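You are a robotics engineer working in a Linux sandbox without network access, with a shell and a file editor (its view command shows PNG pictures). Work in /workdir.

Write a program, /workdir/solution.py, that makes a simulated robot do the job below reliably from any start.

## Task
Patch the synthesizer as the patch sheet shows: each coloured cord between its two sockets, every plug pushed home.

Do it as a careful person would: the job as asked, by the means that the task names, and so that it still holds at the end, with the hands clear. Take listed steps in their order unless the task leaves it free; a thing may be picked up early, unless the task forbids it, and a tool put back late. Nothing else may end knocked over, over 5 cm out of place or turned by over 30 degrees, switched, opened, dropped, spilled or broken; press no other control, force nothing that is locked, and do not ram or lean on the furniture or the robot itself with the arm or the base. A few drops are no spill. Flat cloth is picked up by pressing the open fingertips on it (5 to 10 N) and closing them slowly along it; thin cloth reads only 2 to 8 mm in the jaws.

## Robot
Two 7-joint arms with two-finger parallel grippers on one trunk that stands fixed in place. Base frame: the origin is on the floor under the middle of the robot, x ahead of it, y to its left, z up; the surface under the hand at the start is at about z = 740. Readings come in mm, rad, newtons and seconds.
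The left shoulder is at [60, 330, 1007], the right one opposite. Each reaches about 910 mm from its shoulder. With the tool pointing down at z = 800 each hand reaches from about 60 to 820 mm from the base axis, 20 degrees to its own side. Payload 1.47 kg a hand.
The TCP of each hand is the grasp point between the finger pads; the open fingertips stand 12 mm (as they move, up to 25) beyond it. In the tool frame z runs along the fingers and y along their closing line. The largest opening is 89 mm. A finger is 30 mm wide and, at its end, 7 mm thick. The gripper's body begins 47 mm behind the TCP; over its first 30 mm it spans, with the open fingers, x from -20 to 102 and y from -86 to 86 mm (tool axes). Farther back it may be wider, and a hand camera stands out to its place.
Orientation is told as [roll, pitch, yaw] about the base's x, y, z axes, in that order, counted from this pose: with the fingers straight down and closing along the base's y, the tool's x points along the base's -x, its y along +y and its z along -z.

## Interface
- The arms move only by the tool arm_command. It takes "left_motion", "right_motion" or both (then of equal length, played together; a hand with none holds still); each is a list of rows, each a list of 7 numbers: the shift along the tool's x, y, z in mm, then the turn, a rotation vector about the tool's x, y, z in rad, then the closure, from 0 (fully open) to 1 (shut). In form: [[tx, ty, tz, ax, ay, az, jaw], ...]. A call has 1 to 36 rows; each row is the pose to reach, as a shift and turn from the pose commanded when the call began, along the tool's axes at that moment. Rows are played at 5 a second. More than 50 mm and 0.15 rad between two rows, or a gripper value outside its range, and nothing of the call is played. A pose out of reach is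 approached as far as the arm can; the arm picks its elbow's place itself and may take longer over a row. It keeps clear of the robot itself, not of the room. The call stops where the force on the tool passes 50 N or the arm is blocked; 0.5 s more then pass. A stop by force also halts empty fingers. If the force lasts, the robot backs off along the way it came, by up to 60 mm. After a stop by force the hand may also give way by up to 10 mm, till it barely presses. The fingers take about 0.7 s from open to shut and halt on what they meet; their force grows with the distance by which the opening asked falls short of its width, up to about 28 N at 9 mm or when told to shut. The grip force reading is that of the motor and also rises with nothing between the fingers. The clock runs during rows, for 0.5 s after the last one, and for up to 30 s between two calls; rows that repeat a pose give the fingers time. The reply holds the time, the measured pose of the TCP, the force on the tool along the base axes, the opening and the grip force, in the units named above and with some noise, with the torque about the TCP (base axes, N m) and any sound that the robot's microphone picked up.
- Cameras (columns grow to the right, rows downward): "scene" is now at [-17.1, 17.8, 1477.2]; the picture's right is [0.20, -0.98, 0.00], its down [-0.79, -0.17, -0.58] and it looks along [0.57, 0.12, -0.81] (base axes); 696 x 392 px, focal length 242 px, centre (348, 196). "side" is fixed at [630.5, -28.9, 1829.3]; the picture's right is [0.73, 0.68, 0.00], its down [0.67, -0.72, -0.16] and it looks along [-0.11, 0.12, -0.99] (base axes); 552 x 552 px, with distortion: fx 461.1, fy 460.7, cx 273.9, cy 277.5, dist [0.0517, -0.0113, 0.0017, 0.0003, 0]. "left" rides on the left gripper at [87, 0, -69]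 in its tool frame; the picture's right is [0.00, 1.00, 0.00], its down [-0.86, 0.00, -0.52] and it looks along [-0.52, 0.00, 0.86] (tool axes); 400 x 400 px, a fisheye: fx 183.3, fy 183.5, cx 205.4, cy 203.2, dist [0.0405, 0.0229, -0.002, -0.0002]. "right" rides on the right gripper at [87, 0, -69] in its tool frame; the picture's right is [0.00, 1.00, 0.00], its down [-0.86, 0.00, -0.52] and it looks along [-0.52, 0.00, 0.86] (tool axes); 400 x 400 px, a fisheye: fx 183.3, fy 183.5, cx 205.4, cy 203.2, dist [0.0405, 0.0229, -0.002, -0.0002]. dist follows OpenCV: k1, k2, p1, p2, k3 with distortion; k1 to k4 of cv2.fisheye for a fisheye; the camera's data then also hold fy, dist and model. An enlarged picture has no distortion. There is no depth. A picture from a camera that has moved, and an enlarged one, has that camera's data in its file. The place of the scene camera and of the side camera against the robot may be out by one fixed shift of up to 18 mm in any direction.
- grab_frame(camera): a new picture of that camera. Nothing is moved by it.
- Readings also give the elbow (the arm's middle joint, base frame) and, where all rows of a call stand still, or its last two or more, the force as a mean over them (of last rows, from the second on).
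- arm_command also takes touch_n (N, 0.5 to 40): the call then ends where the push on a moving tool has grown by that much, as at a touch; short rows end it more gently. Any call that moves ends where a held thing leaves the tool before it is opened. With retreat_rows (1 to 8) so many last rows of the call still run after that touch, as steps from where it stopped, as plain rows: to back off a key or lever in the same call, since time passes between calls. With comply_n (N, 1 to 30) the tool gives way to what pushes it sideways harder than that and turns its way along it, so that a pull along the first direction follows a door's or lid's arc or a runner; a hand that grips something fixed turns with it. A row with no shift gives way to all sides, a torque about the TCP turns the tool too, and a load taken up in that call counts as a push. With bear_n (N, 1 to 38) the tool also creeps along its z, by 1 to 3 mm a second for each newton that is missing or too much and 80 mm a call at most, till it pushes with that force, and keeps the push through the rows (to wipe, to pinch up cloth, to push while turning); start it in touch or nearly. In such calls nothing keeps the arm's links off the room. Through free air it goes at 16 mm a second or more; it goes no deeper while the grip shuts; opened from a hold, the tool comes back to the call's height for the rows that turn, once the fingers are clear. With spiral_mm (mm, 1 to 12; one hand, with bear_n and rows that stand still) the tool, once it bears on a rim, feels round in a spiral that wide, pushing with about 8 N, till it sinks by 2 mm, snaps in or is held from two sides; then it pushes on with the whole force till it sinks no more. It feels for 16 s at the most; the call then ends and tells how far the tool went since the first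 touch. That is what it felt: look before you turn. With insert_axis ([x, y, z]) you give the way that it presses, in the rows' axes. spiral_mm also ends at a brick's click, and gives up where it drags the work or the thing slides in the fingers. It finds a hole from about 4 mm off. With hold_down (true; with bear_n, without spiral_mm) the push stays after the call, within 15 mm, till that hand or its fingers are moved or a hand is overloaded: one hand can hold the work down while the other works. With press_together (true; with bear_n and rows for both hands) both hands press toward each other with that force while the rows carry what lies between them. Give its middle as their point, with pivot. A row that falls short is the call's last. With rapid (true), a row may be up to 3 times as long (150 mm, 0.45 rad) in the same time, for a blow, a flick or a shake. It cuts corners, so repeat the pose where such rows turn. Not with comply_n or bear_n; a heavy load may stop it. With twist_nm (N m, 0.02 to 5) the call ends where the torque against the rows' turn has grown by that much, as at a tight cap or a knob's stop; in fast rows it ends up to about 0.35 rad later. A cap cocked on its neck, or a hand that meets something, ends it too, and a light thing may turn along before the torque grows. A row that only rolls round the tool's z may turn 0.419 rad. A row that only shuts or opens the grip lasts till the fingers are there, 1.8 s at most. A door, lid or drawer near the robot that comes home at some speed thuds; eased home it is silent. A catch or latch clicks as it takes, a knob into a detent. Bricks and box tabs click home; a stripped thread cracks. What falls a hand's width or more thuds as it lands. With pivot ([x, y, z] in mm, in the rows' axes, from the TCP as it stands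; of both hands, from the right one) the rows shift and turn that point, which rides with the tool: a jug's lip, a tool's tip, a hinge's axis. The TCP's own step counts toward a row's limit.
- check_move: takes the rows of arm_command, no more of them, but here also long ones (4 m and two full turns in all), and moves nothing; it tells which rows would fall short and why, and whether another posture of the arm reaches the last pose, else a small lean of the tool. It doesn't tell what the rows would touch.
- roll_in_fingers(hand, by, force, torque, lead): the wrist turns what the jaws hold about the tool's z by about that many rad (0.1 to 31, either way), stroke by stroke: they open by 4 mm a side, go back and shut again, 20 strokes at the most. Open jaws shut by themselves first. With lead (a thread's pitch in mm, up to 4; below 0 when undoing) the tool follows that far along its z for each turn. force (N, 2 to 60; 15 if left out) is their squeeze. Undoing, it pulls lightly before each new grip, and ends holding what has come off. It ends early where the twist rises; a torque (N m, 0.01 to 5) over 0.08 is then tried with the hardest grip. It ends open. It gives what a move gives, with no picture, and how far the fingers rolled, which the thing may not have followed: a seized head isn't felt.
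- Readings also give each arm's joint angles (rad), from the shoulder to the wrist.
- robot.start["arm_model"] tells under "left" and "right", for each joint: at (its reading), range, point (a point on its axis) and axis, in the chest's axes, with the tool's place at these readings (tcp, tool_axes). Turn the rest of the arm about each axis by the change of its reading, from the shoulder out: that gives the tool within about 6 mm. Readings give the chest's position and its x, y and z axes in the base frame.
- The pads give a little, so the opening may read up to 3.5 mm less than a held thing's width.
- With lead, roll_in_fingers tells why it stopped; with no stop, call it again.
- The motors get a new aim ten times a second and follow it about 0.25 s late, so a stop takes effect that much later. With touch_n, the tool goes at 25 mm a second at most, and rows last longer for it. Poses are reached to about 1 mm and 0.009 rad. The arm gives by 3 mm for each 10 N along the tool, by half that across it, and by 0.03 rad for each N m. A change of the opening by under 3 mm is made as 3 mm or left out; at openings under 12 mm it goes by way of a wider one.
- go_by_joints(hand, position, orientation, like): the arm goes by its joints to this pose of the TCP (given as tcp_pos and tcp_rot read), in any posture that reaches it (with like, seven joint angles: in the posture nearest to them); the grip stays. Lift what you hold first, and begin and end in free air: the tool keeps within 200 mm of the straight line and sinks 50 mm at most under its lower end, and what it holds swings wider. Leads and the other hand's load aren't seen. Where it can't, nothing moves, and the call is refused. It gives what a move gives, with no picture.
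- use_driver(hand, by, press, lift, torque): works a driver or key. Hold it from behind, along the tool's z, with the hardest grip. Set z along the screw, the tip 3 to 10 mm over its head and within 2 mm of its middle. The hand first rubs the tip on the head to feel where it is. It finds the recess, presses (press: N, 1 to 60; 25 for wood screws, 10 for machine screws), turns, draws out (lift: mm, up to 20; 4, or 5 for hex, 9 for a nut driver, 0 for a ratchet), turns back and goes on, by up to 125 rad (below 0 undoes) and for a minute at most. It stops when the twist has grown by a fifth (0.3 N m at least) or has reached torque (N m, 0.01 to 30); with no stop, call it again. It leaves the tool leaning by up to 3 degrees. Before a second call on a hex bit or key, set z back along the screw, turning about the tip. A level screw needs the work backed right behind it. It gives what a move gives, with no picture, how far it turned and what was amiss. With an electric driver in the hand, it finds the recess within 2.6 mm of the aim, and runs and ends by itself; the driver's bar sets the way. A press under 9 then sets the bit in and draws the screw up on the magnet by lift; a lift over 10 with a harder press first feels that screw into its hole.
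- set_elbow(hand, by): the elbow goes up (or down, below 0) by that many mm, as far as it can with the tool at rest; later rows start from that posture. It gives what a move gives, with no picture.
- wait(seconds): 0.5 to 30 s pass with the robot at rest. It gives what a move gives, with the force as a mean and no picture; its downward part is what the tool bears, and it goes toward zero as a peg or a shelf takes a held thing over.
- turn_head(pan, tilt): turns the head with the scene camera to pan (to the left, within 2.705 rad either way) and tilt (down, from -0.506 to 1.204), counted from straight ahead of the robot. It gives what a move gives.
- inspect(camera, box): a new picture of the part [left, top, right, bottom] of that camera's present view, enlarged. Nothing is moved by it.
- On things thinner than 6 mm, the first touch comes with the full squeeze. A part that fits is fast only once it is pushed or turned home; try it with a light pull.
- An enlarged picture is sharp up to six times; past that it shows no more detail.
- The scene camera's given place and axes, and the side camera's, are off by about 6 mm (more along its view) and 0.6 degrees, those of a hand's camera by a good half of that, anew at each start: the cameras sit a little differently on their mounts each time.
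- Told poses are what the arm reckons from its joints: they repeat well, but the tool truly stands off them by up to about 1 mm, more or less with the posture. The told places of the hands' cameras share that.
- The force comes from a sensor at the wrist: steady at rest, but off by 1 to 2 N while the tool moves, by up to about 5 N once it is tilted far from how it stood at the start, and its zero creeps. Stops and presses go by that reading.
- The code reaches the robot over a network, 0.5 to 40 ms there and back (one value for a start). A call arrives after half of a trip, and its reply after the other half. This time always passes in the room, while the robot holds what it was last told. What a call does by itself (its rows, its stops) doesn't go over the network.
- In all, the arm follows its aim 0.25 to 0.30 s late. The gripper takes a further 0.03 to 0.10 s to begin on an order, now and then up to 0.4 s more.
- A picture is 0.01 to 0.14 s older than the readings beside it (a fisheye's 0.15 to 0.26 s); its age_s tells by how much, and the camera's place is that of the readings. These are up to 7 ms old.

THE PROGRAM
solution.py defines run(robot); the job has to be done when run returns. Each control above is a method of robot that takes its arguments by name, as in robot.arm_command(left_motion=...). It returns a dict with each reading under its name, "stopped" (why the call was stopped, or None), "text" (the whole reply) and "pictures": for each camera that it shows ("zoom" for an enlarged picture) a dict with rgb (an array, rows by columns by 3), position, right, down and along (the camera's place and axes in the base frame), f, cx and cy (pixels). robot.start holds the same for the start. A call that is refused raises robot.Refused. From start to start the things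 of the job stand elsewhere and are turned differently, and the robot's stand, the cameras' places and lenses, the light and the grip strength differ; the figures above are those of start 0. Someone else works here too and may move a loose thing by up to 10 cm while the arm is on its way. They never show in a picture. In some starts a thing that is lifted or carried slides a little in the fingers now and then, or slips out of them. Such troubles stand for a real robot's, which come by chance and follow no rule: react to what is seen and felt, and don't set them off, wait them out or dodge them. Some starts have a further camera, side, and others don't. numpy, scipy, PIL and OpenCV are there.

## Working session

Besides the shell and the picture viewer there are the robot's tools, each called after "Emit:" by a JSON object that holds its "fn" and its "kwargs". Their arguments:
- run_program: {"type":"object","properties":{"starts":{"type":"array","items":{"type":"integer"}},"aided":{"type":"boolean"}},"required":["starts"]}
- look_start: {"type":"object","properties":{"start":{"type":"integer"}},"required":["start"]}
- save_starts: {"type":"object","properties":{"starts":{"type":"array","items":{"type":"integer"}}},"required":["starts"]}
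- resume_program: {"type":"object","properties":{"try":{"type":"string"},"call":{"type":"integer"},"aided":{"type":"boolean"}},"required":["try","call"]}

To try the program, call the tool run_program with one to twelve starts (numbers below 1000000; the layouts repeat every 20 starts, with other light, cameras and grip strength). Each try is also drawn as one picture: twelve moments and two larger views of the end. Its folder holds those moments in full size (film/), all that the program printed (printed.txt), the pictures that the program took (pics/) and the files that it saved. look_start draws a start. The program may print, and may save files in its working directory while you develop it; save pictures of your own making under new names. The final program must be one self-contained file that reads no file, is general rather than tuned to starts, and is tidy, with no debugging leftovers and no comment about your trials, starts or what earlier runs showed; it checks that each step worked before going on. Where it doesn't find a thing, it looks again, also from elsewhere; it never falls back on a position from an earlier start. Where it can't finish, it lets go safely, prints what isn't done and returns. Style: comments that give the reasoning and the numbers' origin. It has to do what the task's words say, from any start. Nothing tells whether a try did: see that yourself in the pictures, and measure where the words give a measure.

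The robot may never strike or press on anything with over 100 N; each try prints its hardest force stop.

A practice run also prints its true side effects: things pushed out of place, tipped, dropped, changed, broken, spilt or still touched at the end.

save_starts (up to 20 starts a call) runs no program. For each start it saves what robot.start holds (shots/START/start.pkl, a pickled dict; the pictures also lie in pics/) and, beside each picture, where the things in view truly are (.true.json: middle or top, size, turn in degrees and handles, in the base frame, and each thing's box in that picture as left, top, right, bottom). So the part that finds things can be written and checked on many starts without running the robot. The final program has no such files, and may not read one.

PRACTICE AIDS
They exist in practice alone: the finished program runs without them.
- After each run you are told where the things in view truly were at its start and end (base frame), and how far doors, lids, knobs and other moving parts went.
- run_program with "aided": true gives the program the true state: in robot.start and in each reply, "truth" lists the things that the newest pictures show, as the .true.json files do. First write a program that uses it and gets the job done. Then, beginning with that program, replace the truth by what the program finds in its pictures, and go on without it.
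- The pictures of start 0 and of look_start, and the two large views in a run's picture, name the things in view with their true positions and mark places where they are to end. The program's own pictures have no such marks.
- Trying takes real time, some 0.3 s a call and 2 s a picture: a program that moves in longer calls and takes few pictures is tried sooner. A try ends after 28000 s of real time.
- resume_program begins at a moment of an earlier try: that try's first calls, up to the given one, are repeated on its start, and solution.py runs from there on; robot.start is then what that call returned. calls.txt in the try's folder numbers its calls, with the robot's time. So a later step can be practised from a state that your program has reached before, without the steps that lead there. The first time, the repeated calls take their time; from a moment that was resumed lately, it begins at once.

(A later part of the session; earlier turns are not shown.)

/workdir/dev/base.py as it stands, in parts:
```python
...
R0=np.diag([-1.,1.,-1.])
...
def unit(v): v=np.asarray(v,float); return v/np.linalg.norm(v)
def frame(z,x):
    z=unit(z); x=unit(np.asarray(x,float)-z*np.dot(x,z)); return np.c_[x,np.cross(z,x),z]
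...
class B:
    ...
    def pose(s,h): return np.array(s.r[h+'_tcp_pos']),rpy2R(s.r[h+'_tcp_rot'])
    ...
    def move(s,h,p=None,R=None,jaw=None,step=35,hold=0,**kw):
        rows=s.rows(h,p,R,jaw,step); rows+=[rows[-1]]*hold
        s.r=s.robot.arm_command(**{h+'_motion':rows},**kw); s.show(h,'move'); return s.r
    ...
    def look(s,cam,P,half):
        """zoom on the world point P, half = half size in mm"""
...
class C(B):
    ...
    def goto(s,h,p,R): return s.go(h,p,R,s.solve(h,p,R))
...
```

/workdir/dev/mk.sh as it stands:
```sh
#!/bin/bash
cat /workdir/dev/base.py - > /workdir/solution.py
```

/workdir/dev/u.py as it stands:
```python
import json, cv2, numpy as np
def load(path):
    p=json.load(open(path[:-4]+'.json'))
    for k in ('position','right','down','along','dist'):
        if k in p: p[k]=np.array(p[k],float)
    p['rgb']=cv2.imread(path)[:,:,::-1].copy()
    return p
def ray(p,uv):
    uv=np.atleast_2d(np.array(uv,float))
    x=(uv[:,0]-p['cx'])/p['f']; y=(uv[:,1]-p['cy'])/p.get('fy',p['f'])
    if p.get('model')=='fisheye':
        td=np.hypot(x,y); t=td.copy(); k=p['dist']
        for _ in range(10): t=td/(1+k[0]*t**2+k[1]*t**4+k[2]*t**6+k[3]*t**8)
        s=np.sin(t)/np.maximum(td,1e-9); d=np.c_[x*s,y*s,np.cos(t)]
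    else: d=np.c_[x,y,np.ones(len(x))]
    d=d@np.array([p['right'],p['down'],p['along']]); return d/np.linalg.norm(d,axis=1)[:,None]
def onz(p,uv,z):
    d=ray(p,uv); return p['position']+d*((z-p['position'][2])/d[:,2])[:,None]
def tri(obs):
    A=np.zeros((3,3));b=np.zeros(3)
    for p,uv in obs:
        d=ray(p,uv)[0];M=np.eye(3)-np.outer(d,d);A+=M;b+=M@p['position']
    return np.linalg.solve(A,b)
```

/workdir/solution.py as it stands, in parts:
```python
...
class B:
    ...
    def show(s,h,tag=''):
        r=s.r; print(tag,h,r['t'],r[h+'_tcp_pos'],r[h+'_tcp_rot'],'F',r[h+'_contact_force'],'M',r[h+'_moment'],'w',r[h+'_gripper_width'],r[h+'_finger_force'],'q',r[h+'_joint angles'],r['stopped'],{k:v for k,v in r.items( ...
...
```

View /workdir/dev/a.png

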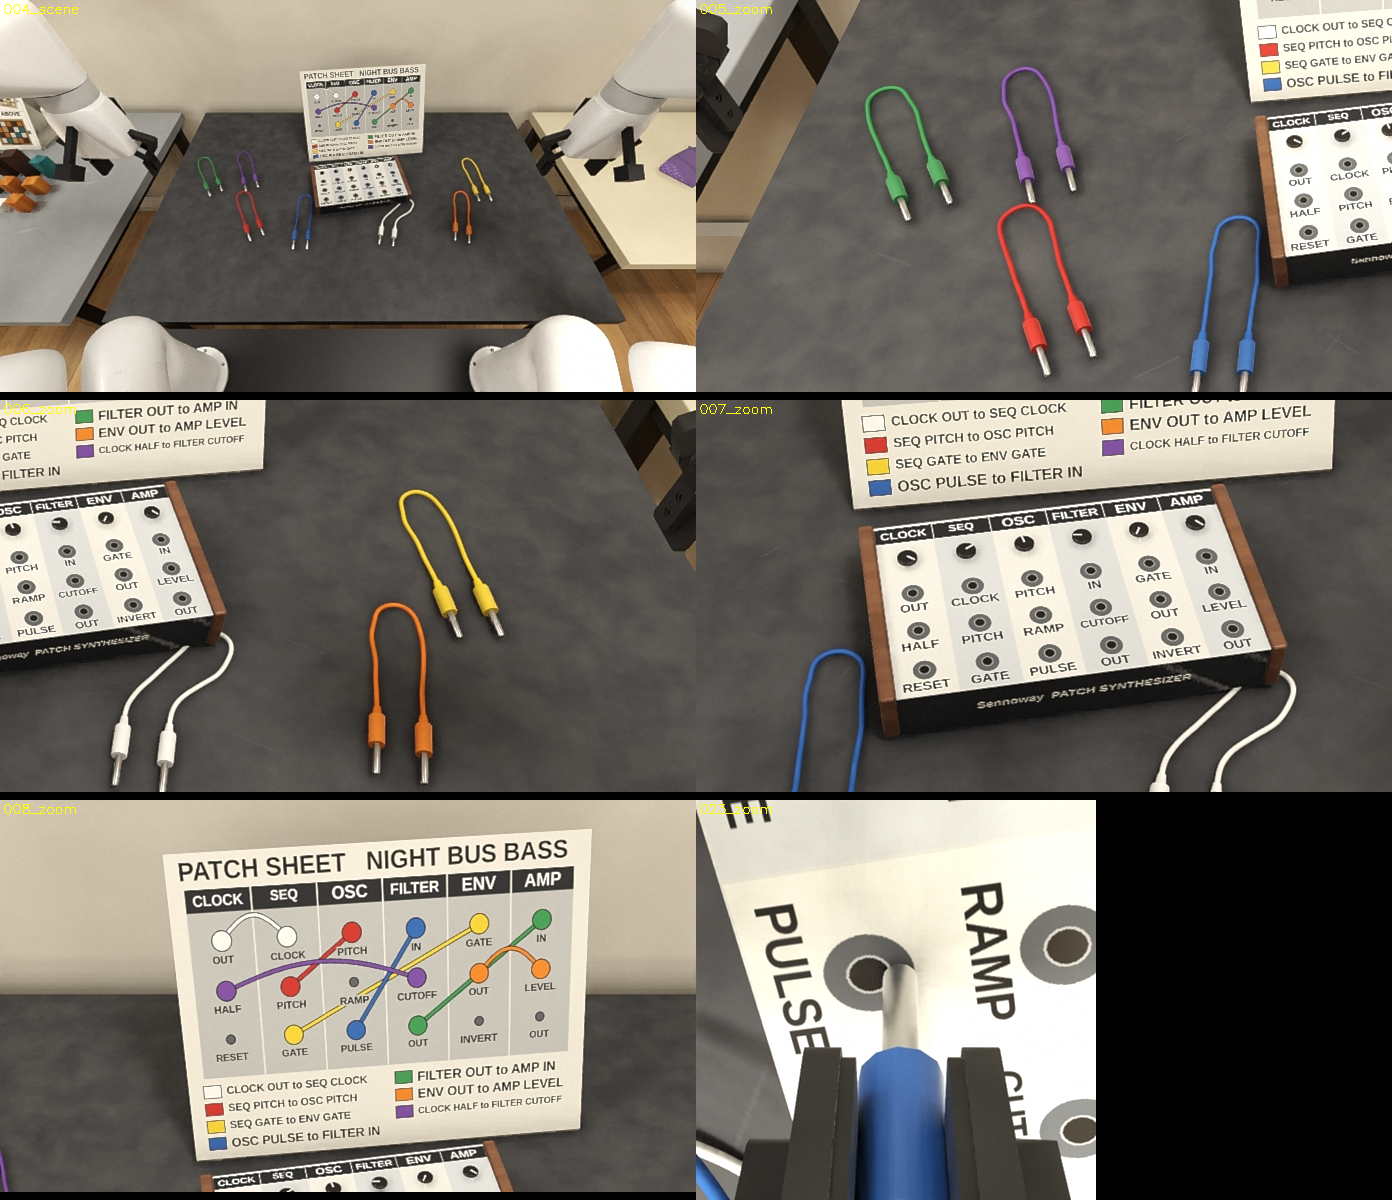

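```bash
cd /workdir
dev/mk.sh <<'E'
def run(robot):
    s=C(robot); s.show=lambda *a,**k:None
    robot.turn_head(pan=0,tilt=0.9)
    s.goto('right',[380,-430,1080],R0)
    pic=robot.grab_frame(camera='scene')['pictures']['scene']; s.scene=pic
    P=np.array([480,60,1020.]); v=unit(P-pic['position']); dn=unit(np.array([0,0,-1.])+v*v[2])
    for x in (-np.cross(v,dn),v):
        R=frame(dn,x); s.goto('left',P+dn*80,R); s.move('left',jaw=0.55,hold=2)
        print(s.pose('left'),s.r['left_joint angles'])
        s.look('scene',P-dn*30,170)
    s.move('left',jaw=0.85,hold=2); s.look('scene',P+dn*40,90); print(s.r['left_gripper_width'])
    s.move('left',jaw=0.0,hold=2); s.look('scene',P+dn*40,90); print(s.r['left_gripper_width'])
E
```

```text
(no output)
```

Emit:
{"fn": "run_program", "kwargs": {"starts": [1]}}

```text
start 1: the program ran to its end; ended at 15 s after 13 calls; force stops 0; side effects: none; picture: runs/011_start1/film.png
truly, at the start (base frame, mm): white patch cord middle [508.0, -161.0, 743.0]; white patch plug middle [424.0, -96.0, 747.0], turned -101.0 degrees; white patch plug middle [417.0, -135.0, 747.0], turned -101.0 degrees; red patch cord middle [533.0, 329.0, 743.0]; red patch plug middle [432.0, 301.0, 747.0], turned -63.0 degrees; red patch plug middle [450.0, 265.0, 747.0], turned -63.0 degrees; yellow patch cord middle [684.0, -439.0, 743.0]; yellow patch plug middle [581.0, -424.0, 747.0], turned -87.0 degrees; yellow patch plug middle [582.0, -464.0, 747.0], turned -88.0 degrees; blue patch cord middle [512.0, 139.0, 743.0]; blue patch plug middle [409.0, 159.0, 747.0], turned -90.0 degrees; blue patch plug middle [409.0, 119.0, 747.0], turned -90.0 degrees; green patch cord middle [697.0, 505.0, 743.0]; green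 patch plug middle [598.0, 470.0, 747.0], turned -59.0 degrees; green patch plug middle [619.0, 436.0, 747.0], turned -59.0 degrees; orange patch cord middle [530.0, -364.0, 743.0]
truly, at the end (base frame, mm): white patch cord middle [508.0, -161.0, 743.0]; white patch plug middle [424.0, -96.0, 747.0], turned -101.0 degrees; white patch plug middle [417.0, -135.0, 747.0], turned -101.0 degrees; red patch cord middle [533.0, 329.0, 743.0]; red patch plug middle [432.0, 301.0, 747.0], turned -63.0 degrees; red patch plug middle [450.0, 265.0, 747.0], turned -63.0 degrees; yellow patch cord middle [684.0, -439.0, 743.0]; yellow patch plug middle [581.0, -424.0, 747.0], turned -87.0 degrees; yellow patch plug middle [582.0, -464.0, 747.0], turned -88.0 degrees; blue patch cord middle [512.0, 139.0, 743.0]; blue patch plug middle [409.0, 159.0, 747.0], turned -90.0 degrees; blue patch plug middle [409.0, 119.0, 747.0], turned -90.0 degrees; green patch cord middle [697.0, 505.0, 743.0]; green patch plug middle [598.0, 470.0, 747.0], turned -59.0 degrees; green patch plug middle [619.0, 436.0, 747.0], turned -59.0 degrees; orange patch cord middle [530.0, -364.0, 743.0]
(array([426. ,  53.7, 961.9]), array([[ 0.12, -0.73, -0.67],
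       [-0.99, -0.09, -0.08],
       [ 0.  ,  0.68, -0.74]])) [0.414, 0.482, 0.03, 1.468, 0.372, 1.834, -1.03]
(array([425.9,  53.7, 961.5]), array([[ 0.73,  0.12, -0.68],
       [ 0.08, -0.99, -0.09],
       [-0.68,  0.01, -0.73]])) [0.405, 0.487, 0.037, 1.466, 0.374, 1.836, 0.539]
13.2
88.8
```

```bash
cd /workdir && ls runs/011_start1/pics && cat > dev/t4.py <<'E'
import sys; sys.path.insert(0,'dev')
from u import *; import glob
fs=sorted(glob.glob('runs/011_start1/pics/*zoom.png'))
p0=np.array([426,53.7,961.7]); R1=np.array([[ 0.12,-0.73,-0.675],[-0.99,-0.09,-0.08],[0,0.68,-0.735]]); R2=np.array([[0.73,0.12,-0.675],[0.08,-0.99,-0.09],[-0.68,0.0,-0.735]])
ims=[]
for f,R,ax in zip(fs,(R1,R2,R2,R2),(0,1,1,1)):
    p=load(f); s=1.6
    a,z=np.meshgrid(np.arange(-120,120,1/s),np.arange(-280,40,1/s))
    P=p0+a[...,None]*R[:,ax]+z[...,None]*R[:,2]-p['position']
    d=P@p['along']; u=p['cx']+p['f']*(P@p['right'])/d; v=p['cy']+p['f']*(P@p['down'])/d
    im=cv2.remap(p['rgb'][:,:,::-1].copy(),u.astype('f4'),v.astype('f4'),cv2.INTER_CUBIC)
    im=(255*(im/255.)**0.6).astype('u1')
    for k in range(-120,121,20): cv2.line(im,(int((k+120)*s),0),(int((k+120)*s),999),(0,0,255) if k==0 else (0,160,160),1); 
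    for k in range(-280,41,20): cv2.line(im,(0,int((k+280)*s)),(999,int((k+280)*s)),(0,0,255) if k==0 else (0,160,160),1); cv2.putText(im,str(k),(0,int((k+280)*s)),0,.35,(255,0,0))
    ims.append(im)
cv2.imwrite('dev/a.png',np.hstack(ims))
E
python3 dev/t4.py
```

```text
000_left.json
000_left.png
000_right.json
000_right.png
000_scene.json
000_scene.png
000_side.json
000_side.png
003_scene.json
003_scene.png
006_zoom.json
006_zoom.png
010_zoom.json
010_zoom.png
012_zoom.json
012_zoom.png
014_zoom.json
014_zoom.png
```

View /workdir/dev/a.png

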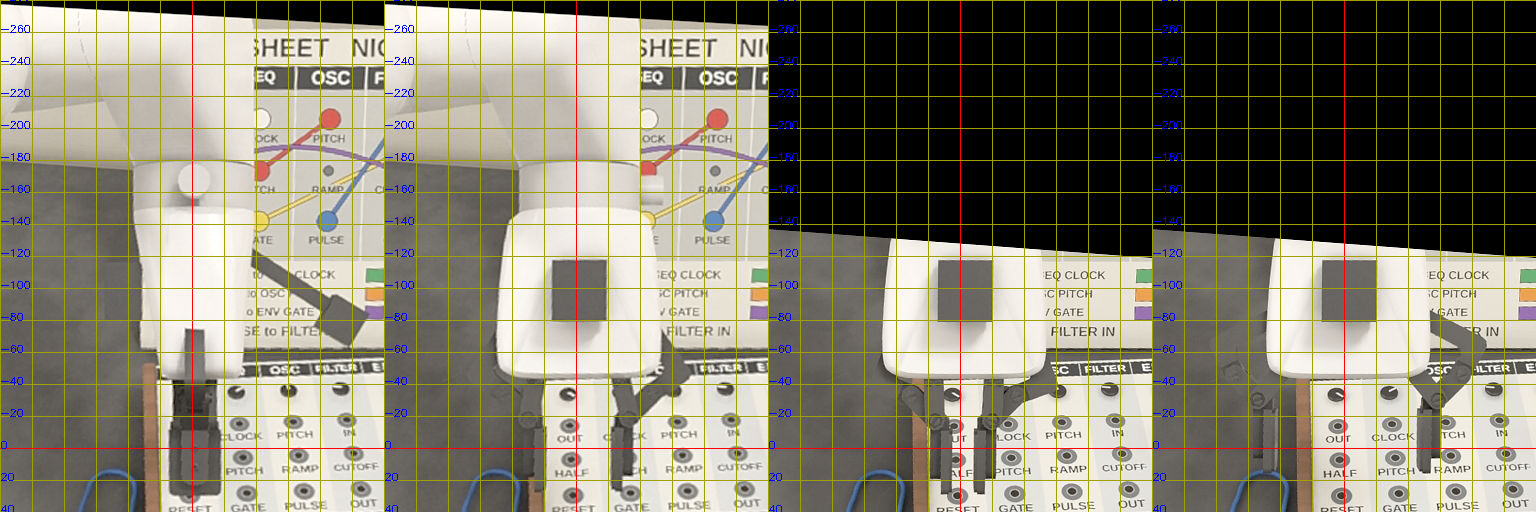

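```bash
cd /workdir
python3 - <<'E'
import pickle,json,glob,numpy as np
for s in range(20):
    d=pickle.load(open(f'shots/{s}/start.pkl','rb'))
    T=json.load(open(glob.glob(f'shots/{s}/pics/*scene.true.json')[0])) if glob.glob(f'shots/{s}/pics/*scene.true.json') else None
    T=T['things'] if isinstance(T,dict) else T
    print(s,d['chest position'],d['chest axes'][0],sorted({t['middle'][2] for t in T if 'plug' in t['name'] and 'middle' in t}) , list(d['pictures']), d['left_tcp_pos'],d['right_tcp_pos'])
print(T[:2]); print(d.keys()); print({k:v for k,v in d['pictures']['left'].items() if k!='rgb'})
E
```

```text
0 [-0.1, -0.0, 1006.9] [1.0, -0.0004, 0.0] [] ['scene', 'right', 'left', 'side'] [409.0, 216.2, 1089.0] [450.7, -103.8, 1019.4]
1 [-0.0, -0.1, 1007.0] [1.0, 0.0, 0.0] [] ['scene', 'right', 'left', 'side'] [435.7, 157.1, 1003.6] [482.8, -228.1, 1009.1]
2 [0.2, -0.1, 1007.1] [1.0, -0.0004, 0.0] [] ['scene', 'right', 'left', 'side'] [389.4, 249.1, 1083.6] [435.9, -156.1, 1058.6]
3 [-0.1, -0.1, 1006.8] [1.0, -0.0004, 0.0] [] ['scene', 'right', 'left', 'side'] [404.3, 225.7, 1074.5] [445.5, -124.5, 1043.6]
4 [0.2, 0.0, 1007.0] [1.0, -0.0004, 0.0] [] ['scene', 'right', 'left', 'side'] [434.6, 160.6, 1074.5] [414.7, -206.0, 1035.5]
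5 [-0.1, 0.1, 1007.1] [1.0, -0.0004, 0.0] [] ['scene', 'right', 'left', 'side'] [423.7, 186.1, 1012.6] [431.5, -167.7, 1064.1]
6 [-0.1, 0.1, 1007.0] [1.0, -0.0004, 0.0] [] ['scene', 'right', 'left', 'side'] [496.2, 85.3, 1018.6] [418.2, -332.2, 1051.7]
7 [0.1, -0.0, 1006.9] [1.0, 0.0, 0.0] [] ['scene', 'right', 'left', 'side'] [437.5, 238.8, 1024.3] [443.5, -133.4, 1061.9]
8 [0.2, 0.1, 1007.1] [1.0, -0.0004, 0.0] [] ['scene', 'right', 'left', 'side'] [445.4, 126.0, 1061.7] [362.4, -148.1, 1091.4]
9 [-0.2, -0.0, 1007.0] [1.0, -0.0004, 0.0] [] ['scene', 'right', 'left', 'side'] [375.1, 577.3, 1080.8] [411.0, -213.0, 1067.0]
10 [0.1, 0.0, 1007.0] [1.0, -0.0004, 0.0] [] ['scene', 'right', 'left', 'side'] [444.0, 129.8, 1044.7] [416.9, -202.0, 1072.9]
11 [0.1, 0.0, 1007.0] [1.0, -0.0004, 0.0] [] ['scene', 'right', 'left', 'side'] [410.9, 212.6, 1040.1] [376.3, -108.4, 1066.8]
12 [0.0, -0.0, 1006.9] [1.0, -0.0004, 0.0] [] ['scene', 'right', 'left', 'side'] [419.3, 196.6, 1037.5] [415.4, -204.1, 1077.2]
13 [-0.1, 0.0, 1007.0] [1.0, -0.0004, 0.0] [] ['scene', 'right', 'left', 'side'] [420.9, 192.6, 1075.6] [379.8, -95.4, 1093.4]
14 [0.1, 0.1, 1007.0] [1.0, -0.0004, 0.0] [] ['scene', 'right', 'left', 'side'] [419.8, 194.8, 1027.3] [443.9, -130.7, 1008.0]
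15 [0.0, -0.1, 1007.2] [1.0, -0.0004, 0.0] [] ['scene', 'right', 'left', 'side'] [448.6, 113.3, 1018.7] [416.4, -202.4, 1048.4]
16 [-0.1, 0.0, 1006.9] [1.0, -0.0004, 0.0] [] ['scene', 'right', 'left', 'side'] [442.3, 136.0, 1002.4] [426.8, -178.6, 1068.0]
17 [-0.1, 0.0, 1006.9] [1.0, -0.0004, 0.0] [] ['scene', 'right', 'left', 'side'] [484.4, 225.1, 998.3] [416.2, -202.2, 1056.5]
18 [0.0, -0.1, 1007.1] [1.0, -0.0004, 0.0] [] ['scene', 'right', 'left', 'side'] [414.4, 206.1, 1049.1] [368.0, -132.8, 1072.1]
19 [0.2, 0.0, 1007.1] [1.0, -0.0004, 0.0] [] ['scene', 'right', 'left', 'side'] [373.5, 117.9, 1087.0] [361.5, -288.9, 1086.2]
[{'name': 'white patch cord', 'centre': [761.0, -357.0, 743.0], 'corners': [[692.0, -380.0, 747.0], [819.0, -368.0, 742.0], [816.0, -342.0, 742.0], [691.0, -340.0, 747.0]], 'top_z': 747.0, 'box': [434, 148, 456, 174]}, {'name': 'white patch plug', 'centre': [658.0, -342.0, 747.0], 'size': [14.0, 14.0, 70.0], 'yaw': -87.0, 'tilt': 90, 'foot_top_z': [740.0, 754.0], 'box': [443, 174, 452, 191]}]
dict_keys(['stopped', 'text', 't', 'left_tcp_pos', 'left_tcp_rot', 'left_contact_force', 'left_moment', 'left_gripper_width', 'left_finger_force', 'left_joint angles', 'left_elbow', 'right_tcp_pos', 'right_tcp_rot', 'right_contact_force', 'right_moment', 'right_gripper_width', 'right_finger_force', 'right_joint angles', 'right_elbow', 'chest position', 'chest axes', 'head pan, tilt', 'pictures', 'arm_model'])
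{'position': array([ 287.7,  117.8, 1157. ]), 'right': array([1.2e-03, 1.0e+00, 5.0e-04]), 'down': array([ 0.856 , -0.0013,  0.517 ]), 'along': array([ 5.17e-01, -2.00e-04, -8.56e-01]), 'f': 183.3, 'cx': 205.4, 'cy': 203.2, 'fy': 183.5, 'dist': array([ 0.0405,  0.0229, -0.002 , -0.0002]), 'model': 'fisheye', 'age_s': 0.209}
```

```bash
mkdir -p /workdir/src && cd /workdir && cat > src/00_head.py <<'E'
"""Patch the synthesizer as its patch sheet shows.

A plug lies flat but has to go in upright, between other plugs, so it is handed over: one hand (the picker) pinches
the pin and turns the plug tip down; the other (the setter) takes the body from behind, closing at right angles to
the picker, which centres the plug both ways, and pushes it into the socket until it snaps.
Lengths are in mm and angles in rad, in the base frame unless said otherwise.
"""
import itertools

import cv2
import numpy as np
from scipy import ndimage, optimize
from scipy.spatial.transform import Rotation

TABLE_Z = 740.0                   # the table top, from the task's description
PANEL_Z = 790.0                   # the synthesizer's case is 50 mm high; the hand cameras refine this
ROW_PITCH, COL_PITCH = 38.0, 46.0  # 3 x 6 sockets, measured with the hand cameras; row 0 is at the back, column 0 left
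SOCKETS = [(row, col) for row in range(3) for col in range(6)]
HOLE_R, RING_R = 3.7, 8.5         # a socket shows as a dark hole in a grey ring
CASE = (-72.0, 103.0, 151.0)      # the case's front, back and half width, from the middle of the sockets

# A plug along its axis, counted from its middle toward the tip: strain relief, body, pin.
TAIL, BODY_BACK, BODY_FRONT, TIP = -35.0, -25.0, 5.0, 35.0
BODY_R, PIN_R = 7.0, 3.2

UP = np.array([0.0, 0.0, 1.0])
HANDS = ("left", "right")
OTHER = {"left": "right", "right": "left"}
SIDE = {"left": 1.0, "right": -1.0}


class Trouble(Exception):
    """A step did not work; the message says what was seen or felt."""


# ---------------------------------------------------------------------------------------------------- geometry

def unit(v):
    v = np.asarray(v, float)
    return v / np.linalg.norm(v, axis=-1, keepdims=True)


def heading(angle):
    return np.array([np.cos(angle), np.sin(angle), 0.0])


def azimuth(v):
    return float(np.arctan2(v[1], v[0]))


def wrap(angle):
    return (angle + np.pi) % (2 * np.pi) - np.pi


def turn(rotvec):
    return Rotation.from_rotvec(rotvec).as_matrix()


def rotvec(matrix):
    return Rotation.from_matrix(matrix).as_rotvec()


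def axes(z, x):
    """Tool axes as columns, with z as given and x as near to the given one as it can be."""
    z = unit(z)
    x = unit(x - z * np.dot(x, z))
    return np.column_stack([x, np.cross(z, x), z])


E
cat > src/10_view.py <<'E'
# ---------------------------------------------------------------------------------------------------- pictures

class View:
    """An enlarged (pinhole) picture. fix is the camera's error on its mount: shift and turn in its own axes."""

    def __init__(self, picture, fix=np.zeros(6)):
        self.picture = picture
        self.rgb = np.asarray(picture["rgb"], np.float32)
        told = np.column_stack([picture["right"], picture["down"], picture["along"]])
        self.place = np.asarray(picture["position"], float) + told @ fix[:3]
        self.axes = told @ turn(fix[3:])
        self.f = float(picture["f"])
        self.centre = np.array([picture["cx"], picture["cy"]], float)

    def project(self, points):
        local = (np.asarray(points, float) - self.place) @ self.axes
        return self.centre + self.f * local[..., :2] / np.maximum(local[..., 2:], 1e-3)

    def ray(self, pixels):
        flat = (np.asarray(pixels, float) - self.centre) / self.f
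        return unit(np.concatenate([flat, np.ones_like(flat[..., :1])], -1) @ self.axes.T)

    def on_plane(self, pixels, point, normal=UP):
        rays = self.ray(pixels)
        return self.place + rays * (np.dot(point - self.place, normal) / (rays @ normal))[..., None]

    def pixel_size(self, point):
        return float(np.dot(point - self.place, self.axes[:, 2])) / self.f

    def sees(self, points, margin=0):
        uv = self.project(points)
        return ((uv >= margin) & (uv <= np.array(self.rgb.shape[1::-1]) - 1 - margin)).all(-1)

    def sample(self, image, points):
        """Values of a map of this picture's size where the points (rows by columns by 3) show; 0 outside it."""
        uv = self.project(points).astype(np.float32)
        return cv2.remap(image, uv[..., 0], uv[..., 1], cv2.INTER_LINEAR)

    def grey(self):
        return self.rgb.mean(2)


def level_grid(middle, half_x, half_y, step=1.0, yaw=0.0):
    """Points of a level patch; its rows run along the heading yaw and its columns to the left of that."""
    x, y = np.meshgrid(np.arange(-half_x, half_x + step / 2, step), np.arange(-half_y, half_y + step / 2, step),
                       indexing="ij")
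    return middle + x[..., None] * heading(yaw) + y[..., None] * heading(yaw + np.pi / 2)


def blur(image, sigma):
    return cv2.GaussianBlur(image, (0, 0), sigma)


def annulus(inner, outer):
    """A kernel that takes the mean between two radii."""
    n = int(np.ceil(outer))
    r = np.hypot(*np.mgrid[-n:n + 1, -n:n + 1])
    kernel = np.clip(outer + 0.5 - r, 0, 1) * np.clip(r - inner + 0.5, 0, 1)
    return (kernel / kernel.sum()).astype(np.float32)


E
cat > src/20_panel.py <<'E'
# ---------------------------------------------------------------------------------------------------- synthesizer

class Panel:
    """Where the synthesizer stands: the middle of its sockets, and the heading from its front to its back."""

    def __init__(self, middle, yaw):
        self.middle, self.yaw = np.array(middle, float), float(yaw)
        self.back, self.left = heading(yaw), heading(yaw + np.pi / 2)

    def socket(self, row, col):
        return self.middle + (1 - row) * ROW_PITCH * self.back + (2.5 - col) * COL_PITCH * self.left

    def sockets(self):
        return np.array([self.socket(*s) for s in SOCKETS])

    def outside(self, points):
        """Level distance from the case; below 0 over it."""
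        offset = np.asarray(points) - self.middle
        x, y = offset @ self.back, offset @ self.left
        dx, dy = np.maximum(CASE[0] - x, x - CASE[1]), np.abs(y) - CASE[2]
        return np.hypot(np.maximum(dx, 0), np.maximum(dy, 0)) + np.minimum(np.maximum(dx, dy), 0)


def ring_map(view, grid):
    """How much each point of a 1 mm grid looks like a socket: darker than a ring that is darker than its surround.
    The knobs, black all over, score nothing."""
    light = np.log(view.sample(view.grey(), grid) + 8)
    hole, ring, around = (cv2.filter2D(light, -1, annulus(*r)) for r in ((-1, 2.3), (5.3, 7.2), (10, 12)))
    return np.clip(np.minimum(ring - hole, around - ring), 0, 0.4) * view.sees(grid, 2)


def find_panel(view, middle, half_x, half_y):
    """The best fit of the whole socket grid, or None when fewer than 14 sockets show."""
    grid = level_grid(np.array([middle[0], middle[1], PANEL_Z]), half_x, half_y)
    rings = ring_map(view, grid)
    # Wide peaks forgive the few mm by which an uncalibrated view is stretched.
    wide = np.pad(blur(cv2.dilate(rings, np.ones((5, 5))), 1.5), 130)
    rows, cols = rings.shape
    best = (0, None)
    for yaw in np.arange(-1.0, 1.0, 0.02):
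        offsets = np.rint(Panel(np.zeros(3), yaw).sockets()[:, :2]).astype(int) + 130
        total = sum(wide[i:i + rows, j:j + cols] for i, j in offsets)
        if total.max() > best[0]:
            peak = np.unravel_index(total.argmax(), total.shape)
            count = sum(wide[i + peak[0], j + peak[1]] > 0.08 for i, j in offsets)
            best = (total.max(), Panel(grid[peak], yaw) if count >= 14 else None)
    return best[1]


def ring_centre(view, guess, reach=5):
    """The pixel of the socket's middle within reach of guess, from a circle through the outer edge of its ring.
    None unless over half of that edge is seen."""
    grid = level_grid(guess, reach + 13, reach + 13)
    near = ring_map(view, grid)[13:-13, 13:-13]
    if near.max() < 0.05:
        return None
    middle = grid[13:-13, 13:-13][np.unravel_index(near.argmax(), near.shape)]
    spokes = np.array([heading(a) for a in np.arange(48) * np.pi / 24])
    radii = np.arange(RING_R - 2.6, RING_R + 2.6, 0.1)
    smooth = max(2.0, 6 * view.pixel_size(guess))
    for _ in range(2):
        profile = view.sample(view.grey(), middle + spokes[:, None] * radii[:, None])
        rise = ndimage.gaussian_filter1d(profile, smooth, axis=1, order=1, mode="nearest")
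        edge = radii[rise.argmax(1)]
        good = rise.max(1) > 0.5 * np.median(rise.max(1))
        model = np.column_stack([spokes[:, :2], np.ones(len(spokes))])
        fit = np.array([0, 0, np.median(edge)])
        for limit in (1.5, 0.8, 0.4, 0.3):
            keep = good & (np.abs(edge - model @ fit) < limit)
            if keep.sum() < 8:
                return None
            fit = np.linalg.lstsq(model[keep], edge[keep], rcond=None)[0]
        middle = middle + [fit[0], fit[1], 0]
    return view.project(middle) if keep.sum() > 26 and abs(fit[2] - RING_R) < 0.9 else None


E
cat > dev/b.sh <<'E'
#!/bin/bash
# build dev/lib.py (all of src) ; with an argument: also solution.py (lib + optional stdin tail with '-')
cd /workdir; cat src/*.py > dev/lib.py
if [ "$1" = "-" ]; then cat dev/lib.py - > solution.py; elif [ "$1" = "s" ]; then cp dev/lib.py solution.py; fi
E
chmod +x dev/b.sh; dev/b.sh; cat >> dev/u.py <<'E'
import glob
def survey(s): return f'/workdir/runs/009_start{s}/pics/' if s<12 else f'/workdir/runs/010_start{s}/pics/'
def truth(s):
    T=json.load(open(glob.glob(f'/workdir/shots/{s}/pics/*scene.true.json')[0])); return T['things'] if isinstance(T,dict) else T
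def save(name,ims,cols,sc=1):
    ims=[cv2.resize(np.clip(i,0,255).astype('u1'),None,fx=sc,fy=sc,interpolation=cv2.INTER_AREA if sc<1 else cv2.INTER_CUBIC) for i in ims]
    ims=[np.dstack([i]*3) if i.ndim==2 else i for i in ims]
    H=max(i.shape[0] for i in ims);W=max(i.shape[1] for i in ims); rows=(len(ims)+cols-1)//cols
    o=np.zeros((rows*H,cols*W,3),np.uint8)
    for k,i in enumerate(ims): o[k//cols*H:k//cols*H+i.shape[0],k%cols*W:k%cols*W+i.shape[1]]=i
    cv2.imwrite('/workdir/dev/'+name+'.png',o[:,:,::-1])
np.set_printoptions(precision=2,suppress=True,linewidth=170)
E
cat > dev/t5.py <<'E'
from u import *; from lib import *; import time
ims=[]
for s in range(20):
    v=View(load(survey(s)+'007_zoom.png')); t=time.time()
    P=find_panel(v,[630,-50],220,330)
    if P is None: print(s,None); continue
    t=time.time()-t
    uv=[ring_centre(v,p) for p in P.sockets()]
    ok=[k for k in range(18) if uv[k] is not None]
    X=v.on_plane(np.array([uv[k] for k in ok]),P.middle)
    A=np.array([[1,1-SOCKETS[k][0],2.5-SOCKETS[k][1]] for k in ok]); c=np.linalg.lstsq(A,X[:,:2],rcond=None)[0]
    print(s,P.middle,round(P.yaw,2),len(ok),'pitch',np.linalg.norm(c[1:],axis=1),'res %.2f'%np.std(A@c-X[:,:2]),'%.2fs'%t)
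    if s<6: ims.append(v.sample(v.rgb,level_grid(P.middle+15*P.back,120,180,1,P.yaw))[::-1,::-1])
save('a',ims,3)
E
cd dev && python3 t5.py
```

```text
0 None
1 [614. -33. 790.] 0.16 15 pitch [36.94 45.82] res 0.11 0.34s
2 None
3 [670.  -7. 790.] -0.14 13 pitch [37.12 45.79] res 0.16 0.31s
4 None
5 [696.   8. 790.] 0.02 16 pitch [36.89 45.67] res 0.09 0.39s
6 [ 631. -141.  790.] 0.1 15 pitch [36.73 45.79] res 0.12 0.40s
7 [616.  78. 790.] 0.18 6 pitch [38.09 47.05] res 0.10 0.28s
8 [ 635. -120.  790.] -0.02 13 pitch [36.85 45.87] res 0.07 0.28s
9 [649. -69. 790.] -0.14 11 pitch [37.31 46.4 ] res 0.09 0.27s
10 [ 540. -132.  790.] -0.08 12 pitch [36.83 45.54] res 0.05 0.29s
11 [ 650. -135.  790.] -0.32 8 pitch [37.59 46.5 ] res 0.15 0.26s
12 [ 615. -148.  790.] 0.04 12 pitch [36.58 45.72] res 0.05 0.28s
13 [509. -12. 790.] 0.0 7 pitch [36.11 45.52] res 0.11 0.26s
14 [615.   5. 790.] -0.14 14 pitch [36.53 45.71] res 0.10 0.25s
15 [ 581. -140.  790.] 0.2 15 pitch [37.06 45.67] res 0.07 0.26s
16 [598. -14. 790.] 0.18 14 pitch [36.28 45.39] res 0.09 0.26s
17 [655. -37. 790.] -0.34 15 pitch [37.6  46.51] res 0.07 0.31s
18 [660. -36. 790.] -0.08 15 pitch [36.68 45.81] res 0.07 0.27s
19 [ 686. -163.  790.] 0.3 18 pitch [37.22 46.39] res 0.09 0.27s
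```

View /workdir/dev/a.png

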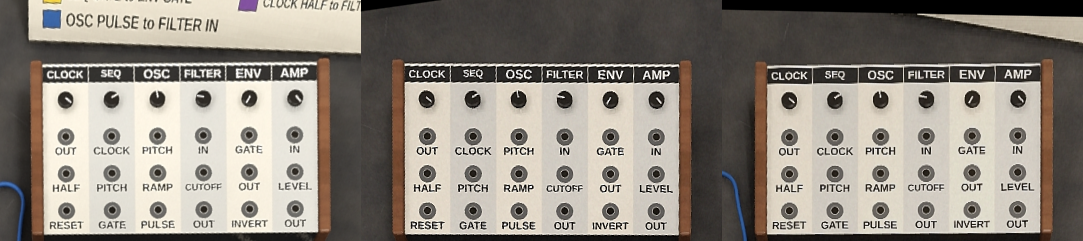

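```bash
cd /workdir/dev && cat > t6.py <<'E'
from u import *; from lib import *
ims=[]
for f,mid in [(survey(s)+'007_zoom.png',[630,-50]) for s in (0,2,4,7)]+[('../runs/002_start1/pics/009_zoom.png',[630,-50])]:
    v=View(load(f)); g=level_grid(np.array([*mid,790.]),220,330); r=ring_map(v,g)
    pk=(r==cv2.dilate(r,np.ones((15,15))))&(r>0.02)
    print(np.sort(r[pk])[::-1][:24])
    ims.append(v.rgb)
    c=g[np.unravel_index(r.argmax(),r.shape)]
    uv=ring_centre(v,c)
    if uv is not None: c=v.on_plane(uv,c)
    sp=np.array([heading(a) for a in np.arange(48)*np.pi/24]); print(np.median(v.sample(v.grey(),c+sp[:,None]*np.arange(0,13,.5)[:,None]),0).astype(int))
save('a',ims,3,.7)
E
python3 t6.py
```

```text
[0.4 0.4 0.4 0.4 0.4 0.4 0.4 0.4 0.4 0.4 0.4 0.4 0.4 0.4 0.4 0.4 0.4 0.4 0.4 0.4 0.4 0.4 0.4 0.4]
[24 24 24 24 24 24 24 24 24 24 23 24 25 25 25 25 25 25 33 34 38 39 54 93 78 62]
[0.4 0.4 0.4 0.4 0.4 0.4 0.4 0.4 0.4 0.4 0.4 0.4 0.4 0.4 0.4 0.4 0.4 0.4 0.4 0.4 0.4 0.4 0.4 0.4]
[ 36  36  36  36  36  35  34  34  34  34  34  33  34  35  35  36  53  66  75  82  93 115  78  99 123 103]
[0.4 0.4 0.4 0.4 0.4 0.4 0.4 0.4 0.4 0.4 0.4 0.4 0.4 0.4 0.4 0.4 0.4 0.4 0.4 0.4 0.4 0.4 0.4 0.4]
[23 23 22 22 21 22 22 22 21 21 21 21 21 22 23 25 29 32 32 59 46 51 50 43 77 77]
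[0.4 0.4 0.4 0.4 0.4 0.4 0.4 0.4 0.4 0.4 0.4 0.4 0.4 0.4 0.4 0.4 0.4 0.4 0.4 0.4 0.4 0.4 0.4 0.4]
[18 18 17 18 18 18 17 17 17 17 18 18 17 17 18 18 18 18 25 34 59 51 48 65 59 44]
[0.4 0.4 0.4 0.4 0.4 0.4 0.4 0.4 0.4 0.4 0.4 0.4 0.4 0.4 0.4 0.4 0.4 0.4 0.4 0.4 0.4 0.4 0.4 0.4]
[ 30  30  30  30  29  31  55 103 133 120 100  96  97  97  96  96 124 181 222 227 224 223 222 222 221 221]
```

View /workdir/dev/a.png

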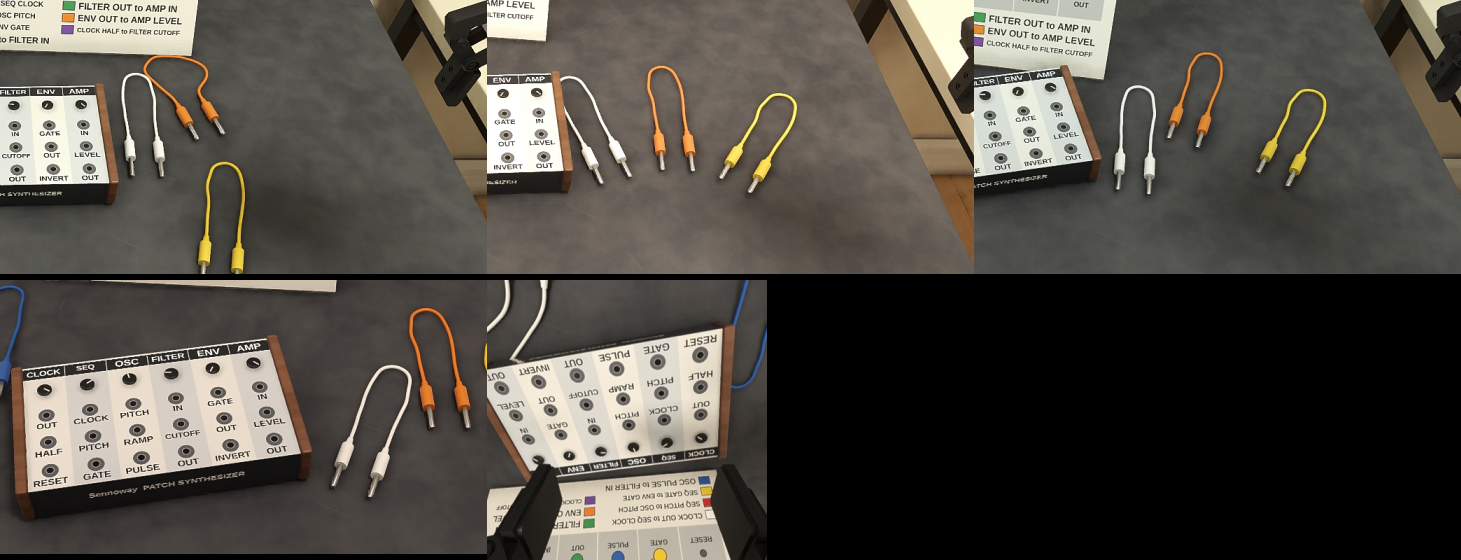

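```bash
cd /workdir && python3 - <<'E'
import re
p='src/20_panel.py'; s=open(p).read()
s=s.replace("return np.clip(np.minimum(ring - hole, around - ring), 0, 0.4) * view.sees(grid, 2)","return np.maximum(np.minimum(ring - hole, around - ring), 0) * view.sees(grid, 2)")
s=s.replace("((-1, 2.3), (5.3, 7.2), (10, 12))","((-1, 2.3), (4.0, 7.5), (9.2, 11))")
s=s.replace("blur(cv2.dilate(rings, np.ones((5, 5))), 1.5)","blur(cv2.dilate(np.minimum(rings, 0.6), np.ones((3, 3))), 1.5)").replace("> 0.08 for","> 0.25 for").replace("near.max() < 0.05","near.max() < 0.2")
open(p,'w').write(s)
p='src/00_head.py'; s=open(p).read()
s=s.replace("38.0, 46.0","37.0, 46.0").replace("HOLE_R, RING_R = 3.7, 8.5         #","RING_R = 8.3                      #").replace("(-72.0, 103.0, 151.0)","(-62.0, 110.0, 151.0)")
open(p,'w').write(s)
E
cat >> dev/u.py <<'E'
def zooms(d): return sorted(glob.glob(d+'/*zoom.png'))
E
sed -i "s/survey(s)+'007_zoom.png'/zooms(survey(s))[2]/" dev/t5.py; dev/b.sh; cd dev; python3 t5.py
```

```text
0 [546.  10. 790.] 0.02 18 pitch [36.39 45.44] res 0.08 0.39s
1 [577. -39. 790.] 0.16 18 pitch [37.01 45.77] res 0.05 0.38s
2 [563.  52. 790.] 0.04 18 pitch [37.38 46.04] res 0.05 0.38s
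3 [632.  -2. 790.] -0.14 18 pitch [37.17 45.75] res 0.05 0.37s
4 [560.   2. 790.] 0.18 18 pitch [36.9 45.8] res 0.07 0.38s
5 [658.   6. 790.] 0.02 18 pitch [36.83 45.64] res 0.07 0.36s
6 [ 594. -144.  790.] 0.1 18 pitch [36.76 45.75] res 0.05 0.39s
7 [578.  71. 790.] 0.18 18 pitch [38.11 47.  ] res 0.05 0.36s
8 [599. -72. 790.] -0.04 18 pitch [36.87 45.84] res 0.04 0.39s
9 [649. -69. 790.] -0.14 18 pitch [37.26 46.41] res 0.05 0.38s
10 [548. -39. 790.] -0.1 18 pitch [36.85 45.6 ] res 0.05 0.38s
11 [655.   6. 790.] -0.28 18 pitch [37.77 46.48] res 0.06 0.38s
12 [610. -56. 790.] 0.04 18 pitch [36.57 45.71] res 0.05 0.41s
13 [472. -12. 790.] 0.0 18 pitch [36.35 45.46] res 0.06 0.39s
14 [579.  10. 790.] -0.14 18 pitch [36.6  45.69] res 0.05 0.40s
15 [571. -97. 790.] 0.22 18 pitch [37.05 45.67] res 0.06 0.43s
16 [561. -21. 790.] 0.18 18 pitch [36.37 45.37] res 0.05 0.31s
17 [655. -37. 790.] -0.34 18 pitch [37.6  46.51] res 0.07 0.28s
18 [623. -33. 790.] -0.08 18 pitch [36.71 45.79] res 0.05 0.31s
19 [ 685. -163.  790.] 0.3 18 pitch [37.19 46.39] res 0.07 0.38s
```

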